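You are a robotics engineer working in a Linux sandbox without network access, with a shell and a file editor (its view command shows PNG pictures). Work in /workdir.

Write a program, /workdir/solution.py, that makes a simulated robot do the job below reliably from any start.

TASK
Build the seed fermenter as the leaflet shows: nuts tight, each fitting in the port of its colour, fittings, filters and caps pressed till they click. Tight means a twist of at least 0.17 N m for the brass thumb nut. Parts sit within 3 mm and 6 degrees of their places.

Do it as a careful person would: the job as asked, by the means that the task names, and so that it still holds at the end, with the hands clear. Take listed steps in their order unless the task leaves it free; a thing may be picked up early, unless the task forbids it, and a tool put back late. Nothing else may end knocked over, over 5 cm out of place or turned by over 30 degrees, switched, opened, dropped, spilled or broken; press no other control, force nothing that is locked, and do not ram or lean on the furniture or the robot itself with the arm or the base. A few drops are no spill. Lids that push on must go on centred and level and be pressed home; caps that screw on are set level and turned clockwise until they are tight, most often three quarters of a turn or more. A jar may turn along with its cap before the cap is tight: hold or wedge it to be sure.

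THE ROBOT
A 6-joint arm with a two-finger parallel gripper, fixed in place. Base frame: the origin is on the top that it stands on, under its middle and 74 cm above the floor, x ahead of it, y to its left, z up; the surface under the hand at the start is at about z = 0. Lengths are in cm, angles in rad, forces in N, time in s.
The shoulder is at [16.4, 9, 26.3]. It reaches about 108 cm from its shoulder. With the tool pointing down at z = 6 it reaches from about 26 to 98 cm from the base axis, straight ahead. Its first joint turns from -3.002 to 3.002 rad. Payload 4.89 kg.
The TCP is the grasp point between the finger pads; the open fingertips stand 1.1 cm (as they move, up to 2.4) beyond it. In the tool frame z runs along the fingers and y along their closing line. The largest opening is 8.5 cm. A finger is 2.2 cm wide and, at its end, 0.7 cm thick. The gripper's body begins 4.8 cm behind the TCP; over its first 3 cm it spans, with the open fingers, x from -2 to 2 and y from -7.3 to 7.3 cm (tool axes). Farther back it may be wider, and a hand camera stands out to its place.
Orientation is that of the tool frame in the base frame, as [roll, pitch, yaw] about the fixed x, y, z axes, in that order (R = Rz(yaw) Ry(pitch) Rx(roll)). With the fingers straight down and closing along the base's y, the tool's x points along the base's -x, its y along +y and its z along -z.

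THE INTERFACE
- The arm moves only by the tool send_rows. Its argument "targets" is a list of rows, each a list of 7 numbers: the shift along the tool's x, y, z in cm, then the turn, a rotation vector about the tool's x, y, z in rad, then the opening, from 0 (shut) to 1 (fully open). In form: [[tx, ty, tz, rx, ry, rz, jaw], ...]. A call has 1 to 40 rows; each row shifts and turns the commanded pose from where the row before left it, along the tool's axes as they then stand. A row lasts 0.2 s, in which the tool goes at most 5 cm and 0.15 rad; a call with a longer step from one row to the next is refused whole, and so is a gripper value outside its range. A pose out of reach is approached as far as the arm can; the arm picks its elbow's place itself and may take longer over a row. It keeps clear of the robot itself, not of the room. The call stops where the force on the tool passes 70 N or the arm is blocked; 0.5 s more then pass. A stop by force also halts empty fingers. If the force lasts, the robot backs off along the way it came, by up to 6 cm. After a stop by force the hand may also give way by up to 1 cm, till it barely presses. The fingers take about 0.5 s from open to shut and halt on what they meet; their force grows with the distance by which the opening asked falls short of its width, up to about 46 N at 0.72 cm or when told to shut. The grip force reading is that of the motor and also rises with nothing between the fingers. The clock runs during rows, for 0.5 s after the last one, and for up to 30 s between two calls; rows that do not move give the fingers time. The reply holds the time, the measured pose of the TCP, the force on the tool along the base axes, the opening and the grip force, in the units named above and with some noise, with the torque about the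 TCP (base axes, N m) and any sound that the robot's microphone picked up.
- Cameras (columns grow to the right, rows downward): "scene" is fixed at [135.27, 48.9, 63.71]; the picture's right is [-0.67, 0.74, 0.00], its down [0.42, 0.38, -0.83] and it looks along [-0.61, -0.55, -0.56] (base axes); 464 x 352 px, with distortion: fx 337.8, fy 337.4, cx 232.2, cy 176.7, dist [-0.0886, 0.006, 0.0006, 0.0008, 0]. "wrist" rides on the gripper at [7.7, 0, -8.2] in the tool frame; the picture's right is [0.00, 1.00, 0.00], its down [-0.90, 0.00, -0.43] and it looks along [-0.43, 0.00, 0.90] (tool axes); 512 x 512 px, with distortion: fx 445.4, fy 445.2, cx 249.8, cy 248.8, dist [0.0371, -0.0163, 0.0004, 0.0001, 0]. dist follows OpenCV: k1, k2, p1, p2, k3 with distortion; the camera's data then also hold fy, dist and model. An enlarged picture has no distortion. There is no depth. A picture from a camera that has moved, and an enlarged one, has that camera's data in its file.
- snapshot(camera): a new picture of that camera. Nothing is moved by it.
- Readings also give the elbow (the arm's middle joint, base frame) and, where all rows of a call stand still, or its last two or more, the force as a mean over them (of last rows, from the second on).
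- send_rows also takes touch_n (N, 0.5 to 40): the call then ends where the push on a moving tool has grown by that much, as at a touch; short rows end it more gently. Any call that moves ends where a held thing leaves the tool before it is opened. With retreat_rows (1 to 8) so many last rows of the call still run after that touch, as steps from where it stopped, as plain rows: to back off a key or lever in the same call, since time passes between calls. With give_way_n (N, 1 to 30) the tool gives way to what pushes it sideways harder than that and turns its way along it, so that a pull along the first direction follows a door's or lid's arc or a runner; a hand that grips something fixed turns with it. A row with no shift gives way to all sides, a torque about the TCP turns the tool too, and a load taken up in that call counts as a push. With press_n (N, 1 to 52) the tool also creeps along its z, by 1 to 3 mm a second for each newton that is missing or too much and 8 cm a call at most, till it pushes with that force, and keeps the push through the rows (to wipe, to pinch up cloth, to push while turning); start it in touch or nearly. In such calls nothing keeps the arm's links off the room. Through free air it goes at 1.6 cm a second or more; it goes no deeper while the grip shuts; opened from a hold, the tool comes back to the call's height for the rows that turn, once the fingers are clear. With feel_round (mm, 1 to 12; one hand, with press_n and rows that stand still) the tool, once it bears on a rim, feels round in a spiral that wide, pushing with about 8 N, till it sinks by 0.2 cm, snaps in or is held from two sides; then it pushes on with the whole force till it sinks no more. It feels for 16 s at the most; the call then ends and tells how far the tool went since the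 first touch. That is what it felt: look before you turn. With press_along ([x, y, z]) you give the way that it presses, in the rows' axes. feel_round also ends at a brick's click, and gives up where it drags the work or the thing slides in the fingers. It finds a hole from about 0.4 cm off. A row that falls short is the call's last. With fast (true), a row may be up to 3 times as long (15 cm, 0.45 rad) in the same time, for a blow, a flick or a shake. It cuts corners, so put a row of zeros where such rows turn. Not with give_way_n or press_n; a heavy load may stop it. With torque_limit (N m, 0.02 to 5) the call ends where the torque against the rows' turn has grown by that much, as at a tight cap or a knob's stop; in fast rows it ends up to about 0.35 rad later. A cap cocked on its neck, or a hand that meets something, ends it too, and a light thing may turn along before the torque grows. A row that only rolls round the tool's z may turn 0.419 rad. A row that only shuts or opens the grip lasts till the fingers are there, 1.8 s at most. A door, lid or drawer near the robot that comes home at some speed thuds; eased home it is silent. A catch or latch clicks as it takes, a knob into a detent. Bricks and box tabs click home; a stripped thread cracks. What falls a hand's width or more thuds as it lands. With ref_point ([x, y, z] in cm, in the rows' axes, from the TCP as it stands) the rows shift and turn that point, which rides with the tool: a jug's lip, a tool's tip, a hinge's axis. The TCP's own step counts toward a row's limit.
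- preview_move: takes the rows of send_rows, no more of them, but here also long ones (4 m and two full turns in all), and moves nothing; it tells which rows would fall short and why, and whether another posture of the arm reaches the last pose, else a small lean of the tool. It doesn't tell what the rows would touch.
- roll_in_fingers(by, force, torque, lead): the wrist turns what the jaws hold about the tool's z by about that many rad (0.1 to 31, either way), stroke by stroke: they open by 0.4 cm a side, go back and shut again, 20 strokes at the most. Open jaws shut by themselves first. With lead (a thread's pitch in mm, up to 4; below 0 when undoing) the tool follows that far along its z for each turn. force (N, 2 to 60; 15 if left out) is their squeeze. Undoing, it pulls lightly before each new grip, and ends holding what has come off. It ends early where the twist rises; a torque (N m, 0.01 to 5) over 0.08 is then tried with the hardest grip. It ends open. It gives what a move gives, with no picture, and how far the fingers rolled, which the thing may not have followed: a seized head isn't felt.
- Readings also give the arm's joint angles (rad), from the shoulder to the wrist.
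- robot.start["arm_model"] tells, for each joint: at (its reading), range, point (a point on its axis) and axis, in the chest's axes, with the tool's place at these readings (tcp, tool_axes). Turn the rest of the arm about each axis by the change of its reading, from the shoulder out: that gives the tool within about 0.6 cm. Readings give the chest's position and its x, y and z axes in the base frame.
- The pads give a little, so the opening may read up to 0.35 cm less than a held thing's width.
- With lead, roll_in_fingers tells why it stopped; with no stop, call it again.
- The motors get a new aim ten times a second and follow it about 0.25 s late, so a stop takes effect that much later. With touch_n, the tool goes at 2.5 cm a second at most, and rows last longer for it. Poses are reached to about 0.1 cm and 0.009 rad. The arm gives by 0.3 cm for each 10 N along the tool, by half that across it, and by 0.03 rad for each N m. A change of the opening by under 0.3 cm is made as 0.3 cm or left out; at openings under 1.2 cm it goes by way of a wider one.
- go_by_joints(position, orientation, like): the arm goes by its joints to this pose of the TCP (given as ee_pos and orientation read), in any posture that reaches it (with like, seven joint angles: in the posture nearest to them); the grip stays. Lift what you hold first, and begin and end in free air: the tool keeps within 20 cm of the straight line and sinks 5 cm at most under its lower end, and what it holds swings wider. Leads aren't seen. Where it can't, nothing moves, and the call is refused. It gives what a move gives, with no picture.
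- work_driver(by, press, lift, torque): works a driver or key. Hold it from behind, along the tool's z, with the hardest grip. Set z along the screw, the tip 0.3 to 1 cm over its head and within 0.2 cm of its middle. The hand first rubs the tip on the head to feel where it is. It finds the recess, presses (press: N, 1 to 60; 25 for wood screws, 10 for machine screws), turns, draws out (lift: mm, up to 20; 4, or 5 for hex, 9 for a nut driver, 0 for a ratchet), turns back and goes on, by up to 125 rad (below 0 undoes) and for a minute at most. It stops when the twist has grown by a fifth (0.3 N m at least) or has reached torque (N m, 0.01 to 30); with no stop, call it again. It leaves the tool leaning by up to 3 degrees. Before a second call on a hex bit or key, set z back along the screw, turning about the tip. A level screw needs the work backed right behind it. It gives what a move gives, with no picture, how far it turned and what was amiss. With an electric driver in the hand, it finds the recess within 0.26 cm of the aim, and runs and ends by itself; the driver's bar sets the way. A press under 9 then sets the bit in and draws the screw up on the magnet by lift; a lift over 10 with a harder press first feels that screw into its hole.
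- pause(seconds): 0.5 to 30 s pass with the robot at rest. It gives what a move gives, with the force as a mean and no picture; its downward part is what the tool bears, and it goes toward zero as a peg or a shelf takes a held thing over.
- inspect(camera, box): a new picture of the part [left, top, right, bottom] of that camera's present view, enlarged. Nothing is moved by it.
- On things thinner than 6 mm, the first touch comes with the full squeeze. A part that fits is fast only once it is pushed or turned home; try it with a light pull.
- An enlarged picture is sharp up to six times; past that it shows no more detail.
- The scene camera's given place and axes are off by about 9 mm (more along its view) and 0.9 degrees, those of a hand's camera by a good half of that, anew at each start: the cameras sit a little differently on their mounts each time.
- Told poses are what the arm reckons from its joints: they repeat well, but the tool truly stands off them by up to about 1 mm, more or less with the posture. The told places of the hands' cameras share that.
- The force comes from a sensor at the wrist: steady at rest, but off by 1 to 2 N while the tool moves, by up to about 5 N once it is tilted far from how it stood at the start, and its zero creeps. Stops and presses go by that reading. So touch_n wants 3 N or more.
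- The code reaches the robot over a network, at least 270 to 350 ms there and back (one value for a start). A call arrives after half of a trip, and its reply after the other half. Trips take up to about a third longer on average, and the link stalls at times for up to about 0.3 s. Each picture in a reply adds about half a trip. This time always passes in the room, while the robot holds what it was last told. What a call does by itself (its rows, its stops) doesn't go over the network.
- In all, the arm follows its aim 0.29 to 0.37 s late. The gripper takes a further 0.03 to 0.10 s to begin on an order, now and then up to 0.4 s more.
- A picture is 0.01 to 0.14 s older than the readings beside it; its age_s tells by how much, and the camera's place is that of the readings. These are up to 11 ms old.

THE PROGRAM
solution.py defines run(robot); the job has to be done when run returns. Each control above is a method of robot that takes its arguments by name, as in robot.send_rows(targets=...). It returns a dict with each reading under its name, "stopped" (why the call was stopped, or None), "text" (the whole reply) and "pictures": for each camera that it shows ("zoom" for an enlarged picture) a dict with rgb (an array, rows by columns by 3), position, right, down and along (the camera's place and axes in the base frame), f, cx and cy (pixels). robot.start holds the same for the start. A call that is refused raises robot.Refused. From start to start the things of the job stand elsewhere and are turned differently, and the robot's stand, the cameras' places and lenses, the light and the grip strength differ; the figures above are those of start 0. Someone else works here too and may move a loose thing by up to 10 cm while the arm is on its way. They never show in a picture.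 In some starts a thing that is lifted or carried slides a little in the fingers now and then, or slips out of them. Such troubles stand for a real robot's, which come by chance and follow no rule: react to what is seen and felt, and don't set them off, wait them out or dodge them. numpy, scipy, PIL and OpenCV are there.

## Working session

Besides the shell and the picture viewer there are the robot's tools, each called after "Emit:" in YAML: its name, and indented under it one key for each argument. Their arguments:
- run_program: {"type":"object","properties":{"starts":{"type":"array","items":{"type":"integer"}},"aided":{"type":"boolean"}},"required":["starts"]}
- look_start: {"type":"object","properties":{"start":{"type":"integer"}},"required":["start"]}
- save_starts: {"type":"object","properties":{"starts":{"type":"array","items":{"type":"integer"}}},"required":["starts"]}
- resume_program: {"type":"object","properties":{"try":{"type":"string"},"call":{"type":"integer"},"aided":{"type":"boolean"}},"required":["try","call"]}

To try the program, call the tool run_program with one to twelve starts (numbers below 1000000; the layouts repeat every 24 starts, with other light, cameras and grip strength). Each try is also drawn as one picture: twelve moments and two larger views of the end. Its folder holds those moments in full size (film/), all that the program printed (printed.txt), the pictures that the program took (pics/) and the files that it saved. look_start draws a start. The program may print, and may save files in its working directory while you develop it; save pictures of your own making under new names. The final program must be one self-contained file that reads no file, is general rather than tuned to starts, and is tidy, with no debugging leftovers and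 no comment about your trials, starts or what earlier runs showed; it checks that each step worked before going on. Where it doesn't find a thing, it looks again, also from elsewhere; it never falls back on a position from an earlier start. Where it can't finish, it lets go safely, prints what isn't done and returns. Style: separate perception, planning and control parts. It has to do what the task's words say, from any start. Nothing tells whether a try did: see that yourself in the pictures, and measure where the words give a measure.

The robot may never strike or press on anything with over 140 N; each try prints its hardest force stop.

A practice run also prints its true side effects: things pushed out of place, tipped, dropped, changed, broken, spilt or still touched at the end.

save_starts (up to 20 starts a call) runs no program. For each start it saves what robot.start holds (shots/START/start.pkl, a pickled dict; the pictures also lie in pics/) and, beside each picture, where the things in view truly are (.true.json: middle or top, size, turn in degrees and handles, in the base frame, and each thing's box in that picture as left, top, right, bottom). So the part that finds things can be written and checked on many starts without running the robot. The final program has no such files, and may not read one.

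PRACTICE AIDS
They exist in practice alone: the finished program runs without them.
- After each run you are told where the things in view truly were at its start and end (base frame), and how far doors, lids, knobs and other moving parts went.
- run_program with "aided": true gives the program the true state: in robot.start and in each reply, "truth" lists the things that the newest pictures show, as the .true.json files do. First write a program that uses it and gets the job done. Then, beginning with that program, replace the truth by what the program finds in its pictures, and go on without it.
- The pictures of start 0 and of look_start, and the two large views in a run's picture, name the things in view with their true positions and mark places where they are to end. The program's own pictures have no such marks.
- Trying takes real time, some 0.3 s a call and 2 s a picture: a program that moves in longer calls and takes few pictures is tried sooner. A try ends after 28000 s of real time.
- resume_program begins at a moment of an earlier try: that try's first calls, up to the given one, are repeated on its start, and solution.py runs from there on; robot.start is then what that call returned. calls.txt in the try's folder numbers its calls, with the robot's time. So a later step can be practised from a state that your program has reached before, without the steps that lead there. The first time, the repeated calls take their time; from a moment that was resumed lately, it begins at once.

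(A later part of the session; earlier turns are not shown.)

```bash
cd /workdir && cat src/p5_job.py
```

```text
# ------------------------------------------------------------------------------------------------
# Finding and following the things
# ------------------------------------------------------------------------------------------------

# Views that cover the bench: the place looked at, and the yaw and slant of the look.
STATIONS = [((73, -1), 0.0, 0.3), ((99, 0), 0.0, 0.3), ((52, -1), 0.0, 0.25), ((48, -20), -1.57, 0.2),
            ((45, 8), -1.57, 0.1), ((80, 10), -1.57, 0.1), ((104, 8), 0.0, 0.4), ((104, -10), 0.0, 0.4),
            ((72, -12), -1.57, 0.3), ((32, 0), 3.14, 0.2), ((60, 6), 1.57, 0.2)]
# Views of the two large parts from all sides: the part, and the distance, yaw and slant of the look.
CALIBRATION_VIEWS = [(PLATE, 24, 2.7, 0.1), (PLATE, 34, 1.5, 0.3), (PLATE, 24, 0.0, 0.5), (PLATE, 36, 0.0, 0.1),
                     (PLATE, 24, -1.5, 0.4), (PLATE, 32, -2.7, 0.1),
                     (VESSEL, 32, -2.1, 0.44), (VESSEL, 36, 0.0, 0.44), (VESSEL, 32, 2.1, 0.44)]


class Workshop:
    """Keeps track of where the things are, and takes the hand to them."""

    def __init__(self, robot):
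        self.arm = Arm(robot)
        self.eye = Eye(robot.start['pictures']['wrist'], self.arm)
        self.things = [Thing(kind) for kind in (*ALL_PARTS, RACK)]
        self.planner = Planner(Linkage(robot.start), self.things)
        self.load = None

    @property
    def base(self):
        """The part by which the fermenter is best seen."""
        return self.thing(PLATE if self.thing(PLATE).mounted else VESSEL)

    def thing(self, kind):
        return next(thing for thing in self.things if thing.kind is kind)

    def near(self, thing, reach=12):
        """The other things that may hide this one."""
        return [other for other in self.things if other is not thing and other.pose is not None
                and norm((other.pose - thing.pose)[:2, 3]) < reach + other.kind.radius]

    def travel(self, goal):
        """Goes to the pose by a clear way; if the arm does not get there, it comes back."""
        arm, way = self.arm, [self.arm.pose]
        for _ in range(3):
            path = self.planner.route(arm.pose, goal, arm.opening, self.load)
            stopped = arm.follow(path)
            self.check_grip()
            if stopped:
                raise Trouble(f'the arm was stopped on its way: {stopped}')
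            if norm((arm.pose - goal)[:3, 3]) < 0.5 and norm(turn_between(arm.pose, goal)) < 0.03:
                return
            way += path[:np.argmin([norm(pose - arm.pose) for pose in path])]
            if norm(arm.push) > 10:
                break
        arm.follow(way[::-1])
        raise Trouble('the arm does not get there')

    def face(self, point, distance, yaw, slant):
        self.travel(self.planner.viewpoint(point, distance, yaw, slant, self.arm.opening, self.load))

    def look_at(self, thing, margin=0.8):
        kind = thing.kind
        size = kind.reach if thing.leans else np.hypot(kind.radius, (kind.top - max(kind.bottom, 0)) / 3)
        return self.eye.look(thing.middle, size + margin)

    def identify(self, kind, position):
        """Looks closely at the place. Returns a thing of this kind as it best fits there, and how well it does."""
        thing = Thing(kind, upright(position))
        view, others = self.look_at(thing, 1.0 + 0.25 * kind.radius), self.near(thing)
        span, slack = 0.6 + 0.25 * kind.radius, max(0.12 * kind.radius, 0.3)
        spread = (3, 3, slack, 0.003, 0.003, 0.3 * bool(kind.period))
        places = self.eye.along_sight(view, position, DEPTH_DOUBT * (kind in (VESSEL, PLATE)))
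        fits = [self.eye.fit(kind.shape, upright(place, yaw), [view], spread, (span, span, 0, 0, 0, 0.2), others)
                for place, yaw in product(places, (0, 0.35, 0.7) if kind is PLATE else (0,))]
        pose, quality = max(fits, key=lambda fit: fit[1])
        if kind.period:
            pose = self.eye.orient(kind, pose, view, others)
            pose, quality = self.eye.fit(kind.shape, pose, [view], spread, (0.3, 0.3, slack, 0, 0, 0.05), others,
                                         widths=slack * np.array([0.2, 0.13, 0.08, 0.05]))
        thing.pose = self.eye.stood_up(pose, view, position[2])
        return thing, quality * min(self.eye.colour_share(view, pose, kind.patch, kind.colour, others) / 0.45, 1)

    def is_explained(self, view, point):
        """Whether the top of a thing that is already known lies on the line of sight through the point."""
        eye = self.eye.camera(view)[:3, 3]
        for thing in self.things:
            if thing.pose is not None and thing.kind is not RACK:
                face = apply(thing.pose, thing.kind.patch[2] * UP)
                if (norm(eye + (point - eye) * (face - eye)[2] / (point - eye)[2] - face)
                        < 0.85 * thing.kind.radius + 0.3):
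                    return True
        return False

    def rack_slots(self):
        """The places where a fitting may hang: in line with the two probes, whose colours are unmistakable."""
        rack, first, second = (self.thing(kind).pose for kind in (RACK, ACIDITY_PROBE, OXYGEN_PROBE))
        if rack is not None:
            return [apply(rack, (step * RACK_PITCH, 0, RACK_TOP)) for step in range(-3, 4)]
        if first is None or second is None:
            return []
        along = unit((second - first)[:3, 3])
        return [first[:3, 3] + step * RACK_PITCH * along
                for step in sorted(range(-5, 7), key=lambda step: abs(step - 2))]

    def note_rack(self):
        """Notes where the rack stands, from the fittings that hang in it."""
        hanging = np.array([thing.pose[:2, 3] for thing in self.things if thing.kind.rest])
        along = np.linalg.svd(hanging - hanging.mean(0))[2][0]
        self.thing(RACK).pose = upright((*hanging.mean(0), self.eye.bench), np.arctan2(along[1], along[0]))
        for thing in self.things:
            thing.slot = thing.pose if thing.kind.rest else None

    def stations(self, wanted):
        """Places to look at, with the yaw and slant of the view: the bench all over, and the rack once it turns up."""
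        seen = 0
        for (x, y), yaw, slant in STATIONS:
            yield (x, y, 0.0), yaw, slant
            hanging = [thing.pose[:3, 3] for thing in wanted if thing.kind.rest and thing.pose is not None]
            if len(hanging) > seen and any(thing.kind.rest and thing.pose is None for thing in wanted):
                seen = len(hanging)
                yield np.mean(hanging, 0), -1.57, 0.2

    def survey(self, wanted):
        """Finds the wanted things, which stand upright; if one is missing, all are sought anew from other sides."""
        feet = {thing: thing.pose[2, 3] if thing.mounted else self.eye.bench + thing.kind.rest for thing in wanted}
        for swing in (0.0, 1.2, -1.2):
            self.sweep(feet, swing)
            if all(thing.pose is not None for thing in wanted):
                return
        raise Lost('not found: ' + ', '.join(thing.kind.name for thing in wanted if thing.pose is None))

    def sweep(self, feet, swing):
        """Looks over the bench, from one place after another, for things that stand at these heights."""
        guesses = {thing: [] for thing in feet}
        for thing in feet:
            thing.pose = None
        for point, yaw, slant in self.stations(feet):
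            self.face(np.array(point), 46 - 0.6 * point[2], yaw + swing, slant)
            view = self.eye.look()
            self.eye.note_bench(view)
            for thing, foot in feet.items():
                if thing.pose is None:
                    guesses[thing] += self.search_view(view, thing, foot)
            if all(thing.pose is not None for thing in feet):
                return
        for thing in feet:
            if thing.pose is None and guesses[thing]:
                thing.pose = max(guesses[thing], key=lambda guess: guess[0])[1]

    def search_view(self, view, thing, foot):
        """Gives the thing its pose if the view surely shows it. Returns the less sure finds as (quality, pose)."""
        kind, eye, guesses = thing.kind, self.eye, []
        places = [place for place in self.rack_slots()
                  if kind.rest and eye.colour_share(view, upright(place), kind.patch, kind.colour) > 0.15]
        if not kind.rest or kind in (ACIDITY_PROBE, OXYGEN_PROBE) or self.thing(RACK).pose is not None:
            places += eye.spot(view, kind, foot)
        places = [place for place in places if eye.sees(view, place, kind.radius)
                  and not self.is_explained(view, place + kind.patch[2] * UP)]
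        for place in places[:3]:
            found, quality = self.identify(kind, place)
            if kind is SLEEVE and quality > GOOD_FIT and self.identify(TURBINE, place)[1] > 0.45:
                continue  # the turbine's hub looks just like the sleeve
            if quality > GOOD_FIT and not self.is_explained(view, apply(found.pose, kind.patch[2] * UP)):
                guesses.append((quality, found.pose))
                if quality > SURE_FIT or kind is VESSEL:
                    thing.pose = found.pose
                    break
        return guesses

    def landings(self, view, ray, kind):
        """Where the heart of a part seen along this ray may be: at the first thing on it, or as low as it fits."""
        eye, above = self.eye.camera(view)[:3, 3], min(kind.radius, 1.2)
        balls = beads(eye, eye + ray * (self.eye.bench + above - eye[2]) / min(ray[2], -0.1), above, 150)
        gaps = np.min([thing.gaps(balls) for thing in self.things if thing.pose is not None and thing.kind.radius > 3]
                      + [np.ones(len(balls))], 0)
        first, last = balls[np.argmax(np.r_[gaps[:-1] < 0, True]), :3], balls[gaps > -0.8 * above][-1, :3]
        return [first] + [last] * int(norm(last - first) > 2)

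    def settled(self, kind, pose):
        """The pose, set straight if it is that of a part standing on the bench or hanging in the rack."""
        foot = self.eye.bench + kind.rest
        if Thing(kind, pose).leans or abs(pose[2, 3] - foot) > 0.5:
            return pose
        return upright((*pose[:2, 3], foot), yaw_of(pose))

    def has_hue(self, kind, pose, views):
        """Whether the part has a colour that tells it from steel and shadows, and two views show it at this pose."""
        patch, others = (kind.wall, kind.wall + 0.35 * kind.width, kind.heart[2]), self.near(Thing(kind, pose))
        return kind.colour in HUES and sum(self.eye.colour_share(view, pose, patch, kind.colour, others) > 0.5
                                           for view in views) > 1

    def examine(self, kind, pose, view):
        """Looks from two more sides at what the view shows in this pose. Returns its true pose if it is the part."""
        eye, shape, others = self.eye, kind.whole or kind.shape, self.near(Thing(kind, pose))
        views, poses = [view], [pose]
        along = np.arctan2(pose[1, 2], pose[0, 2])

        def refit(pose, widths):
            lean = 0.1 if Thing(kind, pose).leans else 0.01
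            return eye.fit(shape, pose, views, (1, 1, 1, lean, lean, 0.1), None, others, widths=widths)

        def worth(pose):
            return eye.evidence(shape, pose, views, others) * (1 if Thing(kind, pose).leans else 1.1)

        for yaw in (along + 0.3, along + np.pi - 0.3) if abs(pose[2, 2]) < 0.7 else (2.1, -2.1):
            heart = apply(poses[0], kind.heart)
            self.face(heart, 22 + kind.reach, yaw, 0.7)
            views.insert(0, eye.look(heart, kind.reach + 1.5))
            poses = [eye.fit(shape, pose, views, (1, 1, 2, 0.03, 0.03, 0.1), (0, 0, 2.5 / len(views), 0, 0, 0), others,
                             eye.sight_axes(views[1], heart), heart, (0.15, 0.1, 0.06, 0.04))[0] for pose in poses[:4]]
            poses += eye.attitudes(kind, apply(max(poses, key=worth), kind.heart), views[0], others)[:4]
            poses.sort(key=lambda pose: -eye.evidence(shape, pose, views[:1], others))
        pose = max((refit(pose, (0.2, 0.1, 0.06, 0.04))[0] for pose in poses), key=worth)
        if kind is PLATE:
            pose = eye.orient(kind, pose, view, others)
        pose, quality = refit(pose, (0.06, 0.04, 0.03))
        pose = self.settled(kind, pose)
        is_sure = quality > max(kind.least_fit, GOOD_FIT if self.has_hue(kind, pose, views) else FAIR_FIT)
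        return pose if is_sure and self.planner.can_rest(Thing(kind, pose), eye.bench) else None

    def hunt(self, thing):
        """Looks over the bench, from the thing's last place outward, for a loose thing that may lie any way up."""
        eye, kind, tried = self.eye, thing.kind, []
        if thing.pose is not None:
            thing.pose, thing.last_seen = None, thing.middle[:2]
        known = [other for other in self.things if other.pose is not None]
        stations = sorted([(thing.last_seen, 0.0, 0.2)] + STATIONS,
                          key=lambda station: norm(station[0] - thing.last_seen))
        for place, yaw, slant in stations:
            self.face(np.r_[place, 0], 46, yaw, slant)
            view, finds = eye.look(), []
            eye.note_bench(view)
            points = [point for ray in eye.strays(view, kind, known) for point in self.landings(view, ray, kind)]
            points = [point for point in points
                      if self.planner.is_on_bench(point) and eye.sees(view, point, kind.radius)
                      and sum(norm(point - other) < 1.5 for other in tried) < 2]
            for point in points[:4]:
                tried.append(point)
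                close, others = eye.look(point, kind.reach + 1.5), self.near(Thing(kind, frame(point)))
                pose = eye.attitudes(kind, point, close, others)[0]
                finds.append((eye.evidence(kind.whole or kind.shape, pose, [close], others), pose, close))
            for worth, pose, close in sorted(finds, key=lambda find: -find[0]):
                if worth > 8 and thing.pose is None:
                    thing.pose = self.examine(kind, pose, close)
            if thing.pose is not None:
                return
        raise Lost(f'the {kind.name} is not found')

    def knocked(self, stray):
        """The loose things round a part that went astray that are no longer where they were."""
        gone = []
        for thing in self.near(stray, 5 + stray.kind.reach):
            if not thing.mounted and not thing.hangs and thing.kind is not RACK:
                self.face(thing.middle, 26, 0.0, 0.2)
                try:
                    self.remeasure(thing, [self.look_at(thing, 1.2)], 1.0)
                except Missing:
                    gone.append(thing)
        return gone

    def find_again(self, thing):
        """Looks for a thing that is not where it was; if it is mounted, all the fermenter has gone with it."""
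        if not thing.mounted:
            return self.hunt(thing)
        poses, change = {rider: rider.pose for rider in self.things if rider.mounted}, np.eye(4)
        for rider in poses.keys() - {thing}:
            rider.pose = None
        try:
            self.survey([thing])
            change = levelled(thing.pose) @ inverse(levelled(poses[thing]))
        finally:
            for rider, pose in poses.items():
                rider.pose = change @ pose

    def calibrate(self):
        """Finds the two large parts, and from their sight and a touch how the camera sits on the hand.

        Returns the port of each fitting.
        """
        plate, vessel = self.thing(PLATE), self.thing(VESSEL)
        self.survey([vessel, plate])
        views = {PLATE: [], VESSEL: []}
        for kind, distance, yaw, slant in CALIBRATION_VIEWS:
            self.face(self.thing(kind).middle, distance, yaw, slant)
            views[kind].append(self.look_at(self.thing(kind), 1.5))
        (plate.pose,), _ = self.eye.calibrate([(plate, views[PLATE])], DEPTH_DOUBT)
        plate.pose = self.eye.key(PLATE, plate.pose, views[PLATE])
        vessel.pose = self.eye.key(VESSEL, moved(vessel.pose, plate.pose[2, 3] * UP), views[VESSEL])
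        (plate.pose, vessel.pose), quality = self.eye.calibrate([(plate, views[PLATE]), (vessel, views[VESSEL])], 0.5)
        if quality < GOOD_FIT:
            raise Trouble('the camera could not be calibrated')
        ports = self.read_ports(views[PLATE])
        error = self.touch_top(vessel, SPINDLE_TOP)
        self.arm.shift(2 * UP)
        self.arm.grip(FULL_OPENING)
        if abs(error) > 0.45:
            raise Trouble('the spindle is not felt where it is seen')
        self.eye.mount[2, 3] -= error
        plate.pose, vessel.pose = moved(plate.pose, error * UP), moved(vessel.pose, error * UP)
        self.eye.bench = (plate.pose[2, 3] + vessel.pose[2, 3]) / 2
        return ports

    def touch_top(self, thing, height):
        """Sets the shut fingers on the thing's top, at this height on its axis. Returns how much higher it is."""
        arm = self.arm
        arm.grip(0)
        pose = self.planner.stance(apply(thing.pose, (height + fingertip(0)) * UP), 0, [thing], arm.roll)
        self.travel(moved(pose, 1.5 * UP))
        arm.settle(moved(pose, 0.5 * UP))
        arm.follow([moved(pose, -0.6 * UP)], 0.1, touch_n=3)
        return (arm.pose - pose)[2, 3]

    def read_ports(self, views):
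        """The port of each fitting, by the colours round the ports."""
        plate = self.thing(PLATE)
        shares = [[sum(self.eye.colour_share(view, plate.pose @ frame((x, y, 0)), (0.8, 1.17, PLATE_THICKNESS),
                                             kind.colour) for view in views)
                   for x, y in PORTS] for kind in PORT_FITTINGS]
        return {PORT_FITTINGS[row]: PORTS[column] for row, column in zip(*linear_sum_assignment(shares, maximize=True))}

    def remeasure(self, thing, views, span=0.0, height=0.1, lean=0.0):
        """Fits a thing anew: to the newest view alone, which must show it, and then to all."""
        kind, others = thing.kind, self.near(thing)
        lean = 0.03 if thing.leans else lean
        spread = (2, 2, height, lean, lean, 0.2 * bool(kind.period or thing.leans))
        pose, quality = self.eye.fit(thing.shape, thing.pose, views[-1:], spread,
                                     (span, span, 0, 0, 0, 0.1) if span else None, others)
        if quality < kind.least_fit:
            raise Missing(thing)
        if len(views) > 1:
            pose, _ = self.eye.fit(thing.shape, pose, views, spread, None, others)
        change = levelled(pose) @ inverse(levelled(thing.pose))
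        for other in self.things:
            if thing.mounted and other.mounted:
                other.pose = change @ other.pose
        thing.pose = pose

    def gauge(self, thing, seat, view):
        """The pose on its seat, at any height, that best fits the part, and how well it does."""
        kind, others = thing.kind, self.near(thing)
        play = 0.05 + 0.01 * kind.radius ** 2
        spread = (play, play, 0.5, 0.02, 0.02, 0.2 * bool(kind.period))
        start = self.eye.orient(kind, seat.pose, view, others) if 0 < kind.period < 6 else seat.pose
        fits = [self.eye.fit(kind.shape, start @ frame(height * UP), [view], spread, (0.1, 0.1, 0.15, 0, 0, 0.05),
                             others) for height in np.arange(-0.25, min(seat.entry, 1.3), 0.25)]
        return max(((pose, quality * (seat.height(pose) > -0.45)) for pose, quality in fits), key=lambda fit: fit[1])

    def sits_down(self, thing, seat, allowance):
        """Whether a part stands within the allowance of its seat; looks from other sides if in doubt."""
        def is_down():
            return seat.height(thing.pose) + thing.kind.radius * norm(lean_of(thing.pose)) < allowance

        expected, fits = seat.pose @ frame(min(allowance, 0.6) * UP), []
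        for yaw in (None, 0.0, 2.1, -2.1):
            thing.pose = expected
            if yaw is not None:
                self.face(thing.middle, 22, yaw, 0.45)
            thing.pose, quality = self.gauge(thing, seat, self.look_at(thing, 1.0))
            if quality > SURE_FIT and is_down():
                return True
            fits.append((thing.pose, quality))
        thing.pose, quality = max(fits, key=lambda fit: fit[1])
        if quality < thing.kind.least_fit:
            thing.pose = expected
            raise Missing(thing)
        return is_down()

    def is_on_seat(self, thing, seat):
        """Whether a thing that left the fingers close over its seat has landed on it."""
        let_go_at = thing.pose
        if let_go_at is None or norm((let_go_at - seat.pose)[:2, 3]) > 1.5:
            return False
        try:
            thing.mounted = self.sits_down(thing, seat, max(min(seat.entry, 1.5) - 0.2, 0.3))
        except Missing:
            thing.pose = let_go_at
        return thing.mounted

    def check_grip(self):
        """Raises Missing if the fingers have lost their load."""
        if self.load and self.arm.opening < self.load[0].kind.width - 0.6:
            (thing, held), self.load = self.load, None
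            thing.pose = self.arm.pose @ held
            raise Missing(thing)

    def measure_load(self):
        """Fits the held thing, which may have slid or turned in the fingers. Tells whether the picture shows it."""
        self.check_grip()
        thing, held = self.load
        kind, thing.pose = thing.kind, self.arm.pose @ held
        view = self.eye.look(apply(thing.pose, (kind.bottom + kind.top) / 2 * UP),
                             np.hypot(kind.radius, (kind.top - kind.bottom) / 3) + 0.6)
        pose, quality = self.eye.fit_held(kind, view, held)
        if quality > kind.least_fit:
            thing.pose, self.load = pose, (thing, inverse(view.tool) @ pose)
        return quality > kind.least_fit
```

```bash
cd /workdir && cat src/p0_head.py src/p4_control.py && cat src/devtail.py
```

```text
"""Builds the seed fermenter of the leaflet.

The program has five parts: what is known of the parts, perception (their edges are fitted to pictures
of the wrist camera), planning (reach and clearance), control (moves and touches) and the job itself.
Lengths are in cm, angles in rad, forces in N. A pose is a 4 x 4 matrix, in the base frame unless named otherwise.
"""
from dataclasses import dataclass
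from functools import cached_property
from itertools import product, repeat

import cv2
import numpy as np
from scipy.optimize import linear_sum_assignment
from scipy.spatial.distance import cdist
from scipy.spatial.transform import Rotation

UP = np.array([0.0, 0.0, 1.0])
inverse, norm = np.linalg.inv, np.linalg.norm


class Trouble(Exception):
    """A step did not work out."""


class Lost(Trouble):
    """A thing is nowhere to be found."""


class Missing(Trouble):
    """A thing is not where it was last seen."""

    def __init__(self, thing, how='is not where it was'):
        super().__init__(f'the {thing.kind.name} {how}')
        self.thing = thing


def turn(vector):
    return cv2.Rodrigues(np.array(vector, float))[0]


def turn_between(a, b):
    """Rotation vector, in the base axes, that takes pose a's axes to pose b's."""
    return Rotation.from_matrix(b[:3, :3] @ a[:3, :3].T).as_rotvec()


def frame(position=(0, 0, 0), axes=np.eye(3)):
    pose = np.eye(4)
    pose[:3, :3], pose[:3, 3] = axes, position
    return pose


def upright(position, yaw=0.0):
    return frame(position, turn(yaw * UP))


def moved(pose, shift=(0, 0, 0), spin=(0, 0, 0), pivot=None):
    """The pose turned about the pivot (its own origin if none is given), then shifted."""
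    pivot = pose[:3, 3] if pivot is None else pivot
    axes = turn(spin)
    return frame(pivot + axes @ (pose[:3, 3] - pivot) + shift, axes @ pose[:3, :3])


def apply(pose, points):
    return np.asarray(points, float) @ pose[:3, :3].T + pose[:3, 3]


def unit(vector):
    return np.asarray(vector, float) / max(norm(vector), 1e-9)


def polar(radius, angle):
    return radius * np.cos(angle), radius * np.sin(angle)


def wrap(angle, period=2 * np.pi):
    return (angle + period / 2) % period - period / 2


def yaw_of(pose):
    return np.arctan2(pose[1, 0] - pose[0, 1], pose[0, 0] + pose[1, 1])


def levelled(pose):
    """Only the pose's place and turn on the bench."""
    return upright(pose[:3, 3] * (1, 1, 0), yaw_of(pose))


def lean_of(pose):
    """Rotation vector that stands the pose's z axis upright."""
    return unit(np.cross(pose[:3, 2], UP)) * np.arccos(np.clip(pose[2, 2], -1, 1))


# ------------------------------------------------------------------------------------------------
# Control
# ------------------------------------------------------------------------------------------------

FULL_OPENING = 8.5
SIDE_GIVE = 0.015   # how far the arm gives sideways for each newton
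WRIST_SWING = 2.95  # how far the wrist rolls either way


class Arm:
    """Moves the tool, and keeps its pose in the frame in which the wrist camera's place is told."""

    def __init__(self, robot):
        self.robot = robot
        self.offset, self.idle_force = np.zeros(3), np.zeros(3)
        self.reply = self.pose = self.opening = None
        self.clicked = False
        self.note(robot.start)
        self.jaw = min(self.opening / FULL_OPENING, 1.0)
        self.offset = View(robot.start['pictures']['wrist'], self.opening).tool[:3, 3] - self.pose[:3, 3]
        self.note(robot.start)

    @property
    def roll(self):
        return self.reply['joint angles'][-1]

    @property
    def push(self):
        """The force on the tool, less what it read when it last settled in free air."""
        return self.reply['force'] - self.idle_force

    def call(self, control, **arguments):
        """Calls one of the robot's controls, and listens for a click."""
        try:
            reply = getattr(self.robot, control)(**arguments)
        except self.robot.Refused as refusal:
            raise Trouble(f'the robot refused a call: {refusal}') from None
        self.clicked |= 'snap' in reply['text'].partition('heard:')[2]
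        return reply

    def note(self, reply):
        """Takes over the readings of a move. Returns why it was stopped, or None."""
        self.reply, self.opening = reply, reply['opening']
        self.pose = frame(reply['ee_pos'] + self.offset, Rotation.from_euler('xyz', reply['orientation']).as_matrix())
        return reply.get('stopped')

    def correct(self, pose):
        """Takes over the finer reading of the pose that comes with a picture."""
        self.offset += 0.1 * (pose - self.pose)[:3, 3]
        self.pose = pose

    def send(self, rows, **options):
        """Returns why the rows were stopped, or None."""
        for first in range(0, len(rows), 40):
            targets = [[*map(float, row), self.jaw] for row in rows[first:first + 40]]
            stopped = self.note(self.call('send_rows', targets=targets, **options))
            if stopped:
                return stopped
        return None

    def follow(self, poses, stride=4.5, **options):
        """Goes straight from one of the poses to the next, by rows of this length at most."""
        rows, here, last = [], self.pose, self.pose
        for pose in poses:
            shift, spin = (pose - last)[:3, 3], turn_between(last, pose)
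            count = int(max(norm(shift) / stride, norm(spin) / 0.145)) + 1
            for share in np.arange(1, count + 1) / count:
                goal, axes = moved(last, share * shift, share * spin), here[:3, :3]
                step, twist = np.round((goal - here)[:3, 3] @ axes, 2), np.round(turn_between(here, goal) @ axes, 3)
                rows.append(np.r_[step, twist])
                here = here @ frame(step, turn(twist))
            last = pose
        return self.send(rows, **options)

    def shift(self, step, stride=4.5, **options):
        return self.follow([moved(self.pose, step)], stride, **options)

    def settle(self, pose):
        """Comes down on the pose, which is in free air, from just above it."""
        stopped = self.follow([moved(pose, height * UP) for height in (0.8, 0.4, 0.2, 0)], touch_n=12)
        if stopped:
            raise Trouble(f'the hand was stopped in what seemed free air: {stopped}')
        self.idle_force = np.array(self.reply['force'])

    def grip(self, opening):
        self.jaw = float(np.clip(opening / FULL_OPENING, 0, 1))
        self.send(np.zeros((2, 6)))

    def feel_in(self):
        """Feels for the way into a hole under the load, and pushes lightly till it sinks no more."""
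        self.send(np.zeros((2, 6)), press_n=8, feel_round=3, press_along=[float(v) for v in -self.pose[2, :3]])

    def press(self, most, depth=np.inf):
        """Presses down by steps, yielding sideways, till it clicks, is this deep or pushes this hard; then eases."""
        start, sent = self.pose, np.zeros(3)
        for _ in range(int(most / 4) + 2):
            if self.clicked or self.push[2] > most or (start - self.pose)[2, 3] > depth:
                break
            step = SIDE_GIVE * self.push * (1, 1, 0) - 0.25 * UP
            if self.shift(step):
                return
            sent += step
        if self.push[2] > 3:
            self.shift(0.85 * ((self.pose - start)[:3, 3] - sent))

    def twist(self, angle, advance=0.0, **options):
        """Advances along the tool's axis, then rolls the wrist by the angle."""
        count = int(abs(angle) / 0.41) + 1
        return self.send([(0, 0, advance, 0, 0, 0)] * bool(advance) + [(0, 0, 0, 0, 0, angle / count)] * count,
                         **options)

    def tighten(self, torque):
        """Turns the nut between the fingers till the twist rises to the torque. Tells whether it did."""
        stopped = self.note(self.call('roll_in_fingers', by=6.0, force=15, torque=torque, lead=10 * THREAD_PITCH))
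        self.jaw = self.opening / FULL_OPENING
        return 'rose to the torque' in (stopped or '')




# ================= DEV ONLY =================
import pickle, time, json, os, glob, traceback
np.set_printoptions(suppress=True, linewidth=200, precision=3)
LOG = open('log.txt', 'a')
DEV = dict(calls=0, views=[], fits=[], t0=time.time(), job=None)
CFG = json.load(open('/workdir/cfg.json'))
def log(*a): print(f"[{DEV['calls']}|{time.time() - DEV['t0']:.0f}]", *a, file=LOG, flush=True)
def p6(T): return np.r_[T[:3, 3], np.degrees(lean_of(T)[:2]), np.degrees(yaw_of(T))]
def d6(a, b): return np.r_[(b - a)[:3, 3], np.degrees(turn_between(a, b))]
def shape_name(s): return next((k.name for k in ALL_PARTS if s in (k.shape, k.whole)), '?')
class Spy:
    def __init__(s, robot): s.robot, s.start, s.Refused = robot, robot.start, robot.Refused
    def __getattr__(s, name):
        def call(**kw):
            r = getattr(s.robot, name)(**kw); DEV['calls'] += 1
            if r.get('truth'): DEV['truth'] = r['truth']; DEV.setdefault('all', {}).update({(t['name'], round(t['centre'][0] / 3), round(t['centre'][1] / 3)): t for t in r['truth'] if 'centre' in t})
            if name in ('inspect', 'snapshot') and 'heard' in r['text']: log('    heard in picture', r['text'].partition('heard')[2][:40])
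            if name not in ('inspect', 'snapshot'):
                opts = {k: v for k, v in kw.items() if k not in ('targets', 'press_along')}
                rows = np.array(kw.get('targets', [[0] * 7]))
                extra = [l for l in r['text'].split('\n') if l.split(':')[0] not in ('t', 'ee_pos', 'orientation', 'force', 'ft_torque', 'opening', 'grip_force', 'joint angles', 'elbow', 'chest position', 'chest axes', 'mean force', "joints allow a turn about the tool's z of") and l.strip()]
                if opts or extra or r['stopped'] or CFG.get('all') or abs(r['force'][2]) > 5:
                    log('   ', name, len(rows), rows[:, :3].sum(0), opts, '-> z %.2f' % r['ee_pos'][2], 'F', r.get('mean force', r['force']), 'T', r['ft_torque'], 'o', r['opening'], 'g', r['grip_force'], (r['stopped'] or '')[:70], [e for e in extra if not e.startswith("stopped") and "so far" not in e] or '')
            return r
        return call
def patch(cls, name):
    old = getattr(cls, name)
    def deco(f):
        setattr(cls, name, lambda *a, **k: f(old, *a, **k))
    return deco
@patch(Eye, 'look')
def _(old, s, *a, **k):
    v = old(s, *a, **k); v.n = DEV['calls']
    pickle.dump(dict(rgb=v.rgb, opening=v.opening, focal=v.focal, centre=v.centre, size=v.size, tool=v.tool, n=v.n, mount=s.mount, bench_colour=s.bench_colour, bench=s.bench), open('views.pkl', 'ab'))
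    return v
@patch(Eye, 'fit')
def _(old, s, shape, pose, views, spread, spans=None, others=(), *a, **k):
    P, q = old(s, shape, pose, views, spread, spans, others, *a, **k)
    if not DEV.get('mute'): pickle.dump(dict(name=shape_name(shape), whole=any(k.whole is shape for k in ALL_PARTS), start=pose, pose=P, q=q, views=[v.n for v in views], others=[(o.kind.name, o.pose) for o in others], mount=s.mount), open('fits.pkl', 'ab'))
    DEV.setdefault('qs', []).append(q)
    if not DEV.get('quiet') and not DEV.get('mute'): log('    fit', shape_name(shape), [v.n for v in views], 'q %.2f' % q, 'd', d6(pose, P), 'at', p6(P))
    return P, q
@patch(Workshop, 'identify')
def _(old, s, kind, position, *a):
    DEV['quiet'] = True; t, q = old(s, kind, position, *a); DEV['quiet'] = False
    d = [norm(np.array(x['centre'][:2]) - t.pose[:2, 3]) for x in DEV.get('all', {}).values() if kind.name in x['name']]
    log('  identify', kind.name, position[:2], '->', t.pose[:2, 3], 'q %.2f' % q, 'off %.1f' % min(d) if d else ''); return t, q
@patch(Eye, 'calibrate')
def _(old, s, *a):
    DEV['quiet'] = True; poses, q = old(s, *a); DEV['quiet'] = False
    log('  calibrate', d6(np.eye(4), inverse(MOUNT) @ s.mount), [p6(p) for p in poses], 'q %.2f' % q); return poses, q
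@patch(Builder, 'choose_grasp')
def _(old, s, thing, *a):
    t = time.time(); r = old(s, thing, *a); T = thing.pose @ r
    log('  grasp', thing.kind.name, 'yaw %.0f tilt %.0f' % (np.degrees(np.arctan2(-T[0, 1], T[1, 1])), np.degrees(np.arccos(min(1, -T[2, 2])))), '%.1fs' % (time.time() - t)); return r
@patch(Workshop, 'gauge')
def _(old, s, thing, seat, view):
    DEV['quiet'] = True; DEV['qs'] = []; r = old(s, thing, seat, view); DEV['quiet'] = False
    tr = [(t['centre'], t.get('foot_top_z'), t.get('tilt')) for t in DEV.get('truth', []) if thing.kind.name.split()[-1] in t['name'] and 'centre' in t and norm(np.array(t['centre'][:2]) - thing.pose[:2, 3]) < 1.5]
    log('  gauge', thing.kind.name, 'None' if r[1] < 0.35 else '%.2f lean %.1f' % (seat.height(r[0]), np.degrees(norm(lean_of(r[0])))), 'q', np.array(DEV['qs']).round(2), tr or ''); return r
def truth_of(kind):
    words = kind.name.split()
    return [(t['name'], t['centre'], t.get('tilt')) for t in DEV.get('truth', []) if 'centre' in t and all(w in t['name'] for w in words[-1:]) and (len(words) < 2 or words[-1] not in ('cap', 'filter', 'probe') or words[0] in t['name'])]
def tell(kind, pose): return 'None' if pose is None else '%s lean %.0f low %.2f' % (Thing(kind, pose).middle.round(1), np.degrees(norm(lean_of(pose))), Thing(kind, pose).lowest)
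@patch(Eye, 'attitudes')
def _(old, s, kind, point, view, others):
    DEV['mute'] = True; t = time.time(); r = old(s, kind, point, view, others); DEV['mute'] = False
    log('  attitudes', view.n, point.round(1), tell(kind, r[0]), 'ev %.0f' % s.evidence(kind.whole or kind.shape, r[0], [view], others), '%.0fs' % (time.time() - t)); return r
@patch(Workshop, 'examine')
def _(old, s, kind, *a):
    DEV['quiet'] = True; DEV['qs'] = []; r = old(s, kind, *a); DEV['quiet'] = False
    log('  EXAMINE', kind.name, tell(kind, r), 'q %.2f' % DEV['qs'][-1], truth_of(kind)); return r
@patch(Planner, 'upturn')
def _(old, s, thing, *a):
    r = old(s, thing, *a); tl = lambda T: round(np.degrees(np.arccos(min(1, -T[2, 2]))) * np.sign(T[2, 0] + 1e-9))
    log('  UPTURN', thing.kind.name, r and (tl(thing.pose @ r[0]), tl(r[1] @ r[0]), tell(thing.kind, r[1]))); return r
@patch(Planner, 'drag')
def _(old, s, thing):
    t = time.time(); r = old(s, thing); log('  DRAG', thing.kind.name, r and (r[0][:3, 3], r[0][:3, 2], r[1]), '%.0fs' % (time.time() - t)); return r
@patch(Planner, 'rake')
def _(old, s, thing, load):
    r = old(s, thing, load); log('  RAKE', thing.kind.name, thing.middle.round(1), r and (apply(r[0] @ load[1], load[0].kind.bottom * UP).round(1), r[0][:3, 2], r[1])); return r
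@patch(Workshop, 'measure_load')
def _(old, s):
    DEV['quiet'] = True; DEV['qs'] = []; before = s.load
    try: r = old(s)
    finally: DEV['quiet'] = False
    log('    in hand', before[0].kind.name, 'q %.2f>%.2f' % (DEV['qs'][0], max(DEV['qs'])), 'd', d6(before[1], s.load[1]).round(2)); return r
@patch(Builder, 'lower')
def _(old, s, seat, height, *a):
    r = old(s, seat, height, *a); log('  lower to %.2f got %.2f' % (height, r)); return r
@patch(Trouble, '__init__')
def _(old, s, *a): old(s, *a); log('!! TROUBLE', *a)
class Halt(BaseException): pass
def checkpoint(job, tag):
    sh = job.shop
    st = dict(things=[{k: v for k, v in vars(t).items() if k != 'kind'} for t in sh.things], eye={k: v for k, v in vars(job.eye).items() if k not in ('robot', 'arm')},
              arm={k: v for k, v in vars(job.arm).items() if k not in ('robot', 'reply')}, ports={k.name: v for k, v in job.ports.items()},
              load=sh.load and (sh.things.index(sh.load[0]), sh.load[1]), start=DEV['start'], tag=tag, step=DEV.get('step', 0))
    pickle.dump(st, open('ck%04d.pkl' % DEV['calls'], 'wb')); log('== CHECKPOINT', tag, 'real %.0fs' % (time.time() - DEV['t0']), 't', job.arm.reply['t'])
@patch(Builder, 'attempt')
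def _(old, s, action, *a):
    if not a: return None if DEV.get('state') else old(s, action)
    DEV['step'] = DEV.get('step', -1) + 1
    if DEV['step'] < DEV.get('state', {}).get('step', 0) or DEV['step'] in CFG.get('skip', []): return
    checkpoint(s, '%d %s %s' % (DEV['step'], action.__name__, a[0].kind.name))
    if CFG.get('stop') == DEV['step']: raise Halt()
    if CFG.get('probe') and DEV['step'] == 20:
        def tz(n):
            r = []
            for _ in range(n): s.arm.send(np.zeros((2, 6))); r.append(s.arm.reply['ft_torque'][2])
            return np.mean(r)
        def yaws(nut):
            s.arm.robot.snapshot(camera='wrist'); tr = DEV.get('truth', [])
            n = [t.get('yaw') for t in tr if 'nut' in t['name'] and norm(np.array(t['centre'][:2]) - nut.pose[:2, 3]) < 2 and t['centre'][2] > 10]
            v = [(t.get('yaw'), t['centre'], t.get('tilt')) for t in tr if 'plate' in t['name'] and t['centre'][2] > 10]
            return n[-1:], v[-1:]
        nuts = s.steps()[6:9]
        for _, nut, seat in nuts + nuts[:1]:
            s.spin(nut, seat, 0); zero = tz(3); y0 = yaws(nut); s.arm.grip(0); T = [tz(1) - zero]; Y = [yaws(nut)[0]]; I = [0]; S = ''
            for k in range(45):
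                lim = (0.5, 0.06, 0.1, 0.15)[k % 4]
                st = s.arm.twist(0.1, torque_limit=lim); S += 'x' if st else '.'
                I.append(s.arm.reply['ft_torque'][2] - zero); T.append(tz(1) - zero); Y.append(yaws(nut)[0])
                if abs(T[-1]) > 0.45 or k > 4 and Y[-1] and Y[-5] and abs(Y[-1][0] - Y[-5][0]) < 3: break
            s.arm.grip(NUT.width + 0.9); y1 = yaws(nut); s.arm.shift(APPROACH * UP)
            log('PROBE zero %.2f' % zero, y0, y1, S); log('PROBE I', np.round(100 * np.array(I)).astype(int).tolist()); log('PROBE T', np.round(100 * np.array(T)).astype(int).tolist()); log('PROBE Y', [int(y[0]) if y else None for y in Y])
        raise Halt()
    return old(s, action, *a)
@patch(Builder, '__init__')
def _(old, s, robot):
    st = DEV.get('state')
    if st: now, robot.start = robot.start, st['start']
    old(s, robot); DEV['job'] = s
    if st:
        for t, d in zip(s.shop.things, st['things']): vars(t).update(d)
        vars(s.eye).update(st['eye']); s.arm.reply = now; vars(s.arm).update(st['arm'])
        s.ports = {k: st['ports'][k.name] for k in PORT_FITTINGS}
        s.shop.load = st['load'] and (s.shop.things[st['load'][0]], st['load'][1])
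_run = run
def run(robot):
    robot = Spy(robot); DEV['start'] = robot.start
    for f in glob.glob('/workdir/shots/*/start.pkl'):
        n = f.split('/')[-2]
        if n in CFG and np.allclose(pickle.load(open(f, 'rb'))['pictures']['scene']['position'], robot.start['pictures']['scene']['position']): CFG.update(CFG[n])
    globals().update(CFG.get('set', {}))
    if robot.start['t'] > 0:
        run_no, call = CFG['resume']
        DEV['state'] = pickle.load(open('/workdir/runs/' + run_no + '/ck%04d.pkl' % call, 'rb')); DEV['start'] = DEV['state']['start']; DEV['calls'] = call
    try:
        if CFG.get('script'):
            job = Builder(robot); exec(open('/workdir/' + CFG['script']).read(), {**globals(), 'job': job, 'robot': robot})
        else: _run(robot)
    except Halt: log('halted')
    except Exception: log(''.join(l for l in traceback.format_exc().splitlines(True) if '^^' not in l and 'old' not in l)[-900:]); print('EXC')
    log('TRUTH', [(t['name'], t.get('centre')) for t in DEV.get('truth', [])])
    log('END real %.0fs' % (time.time() - DEV['t0']))
```

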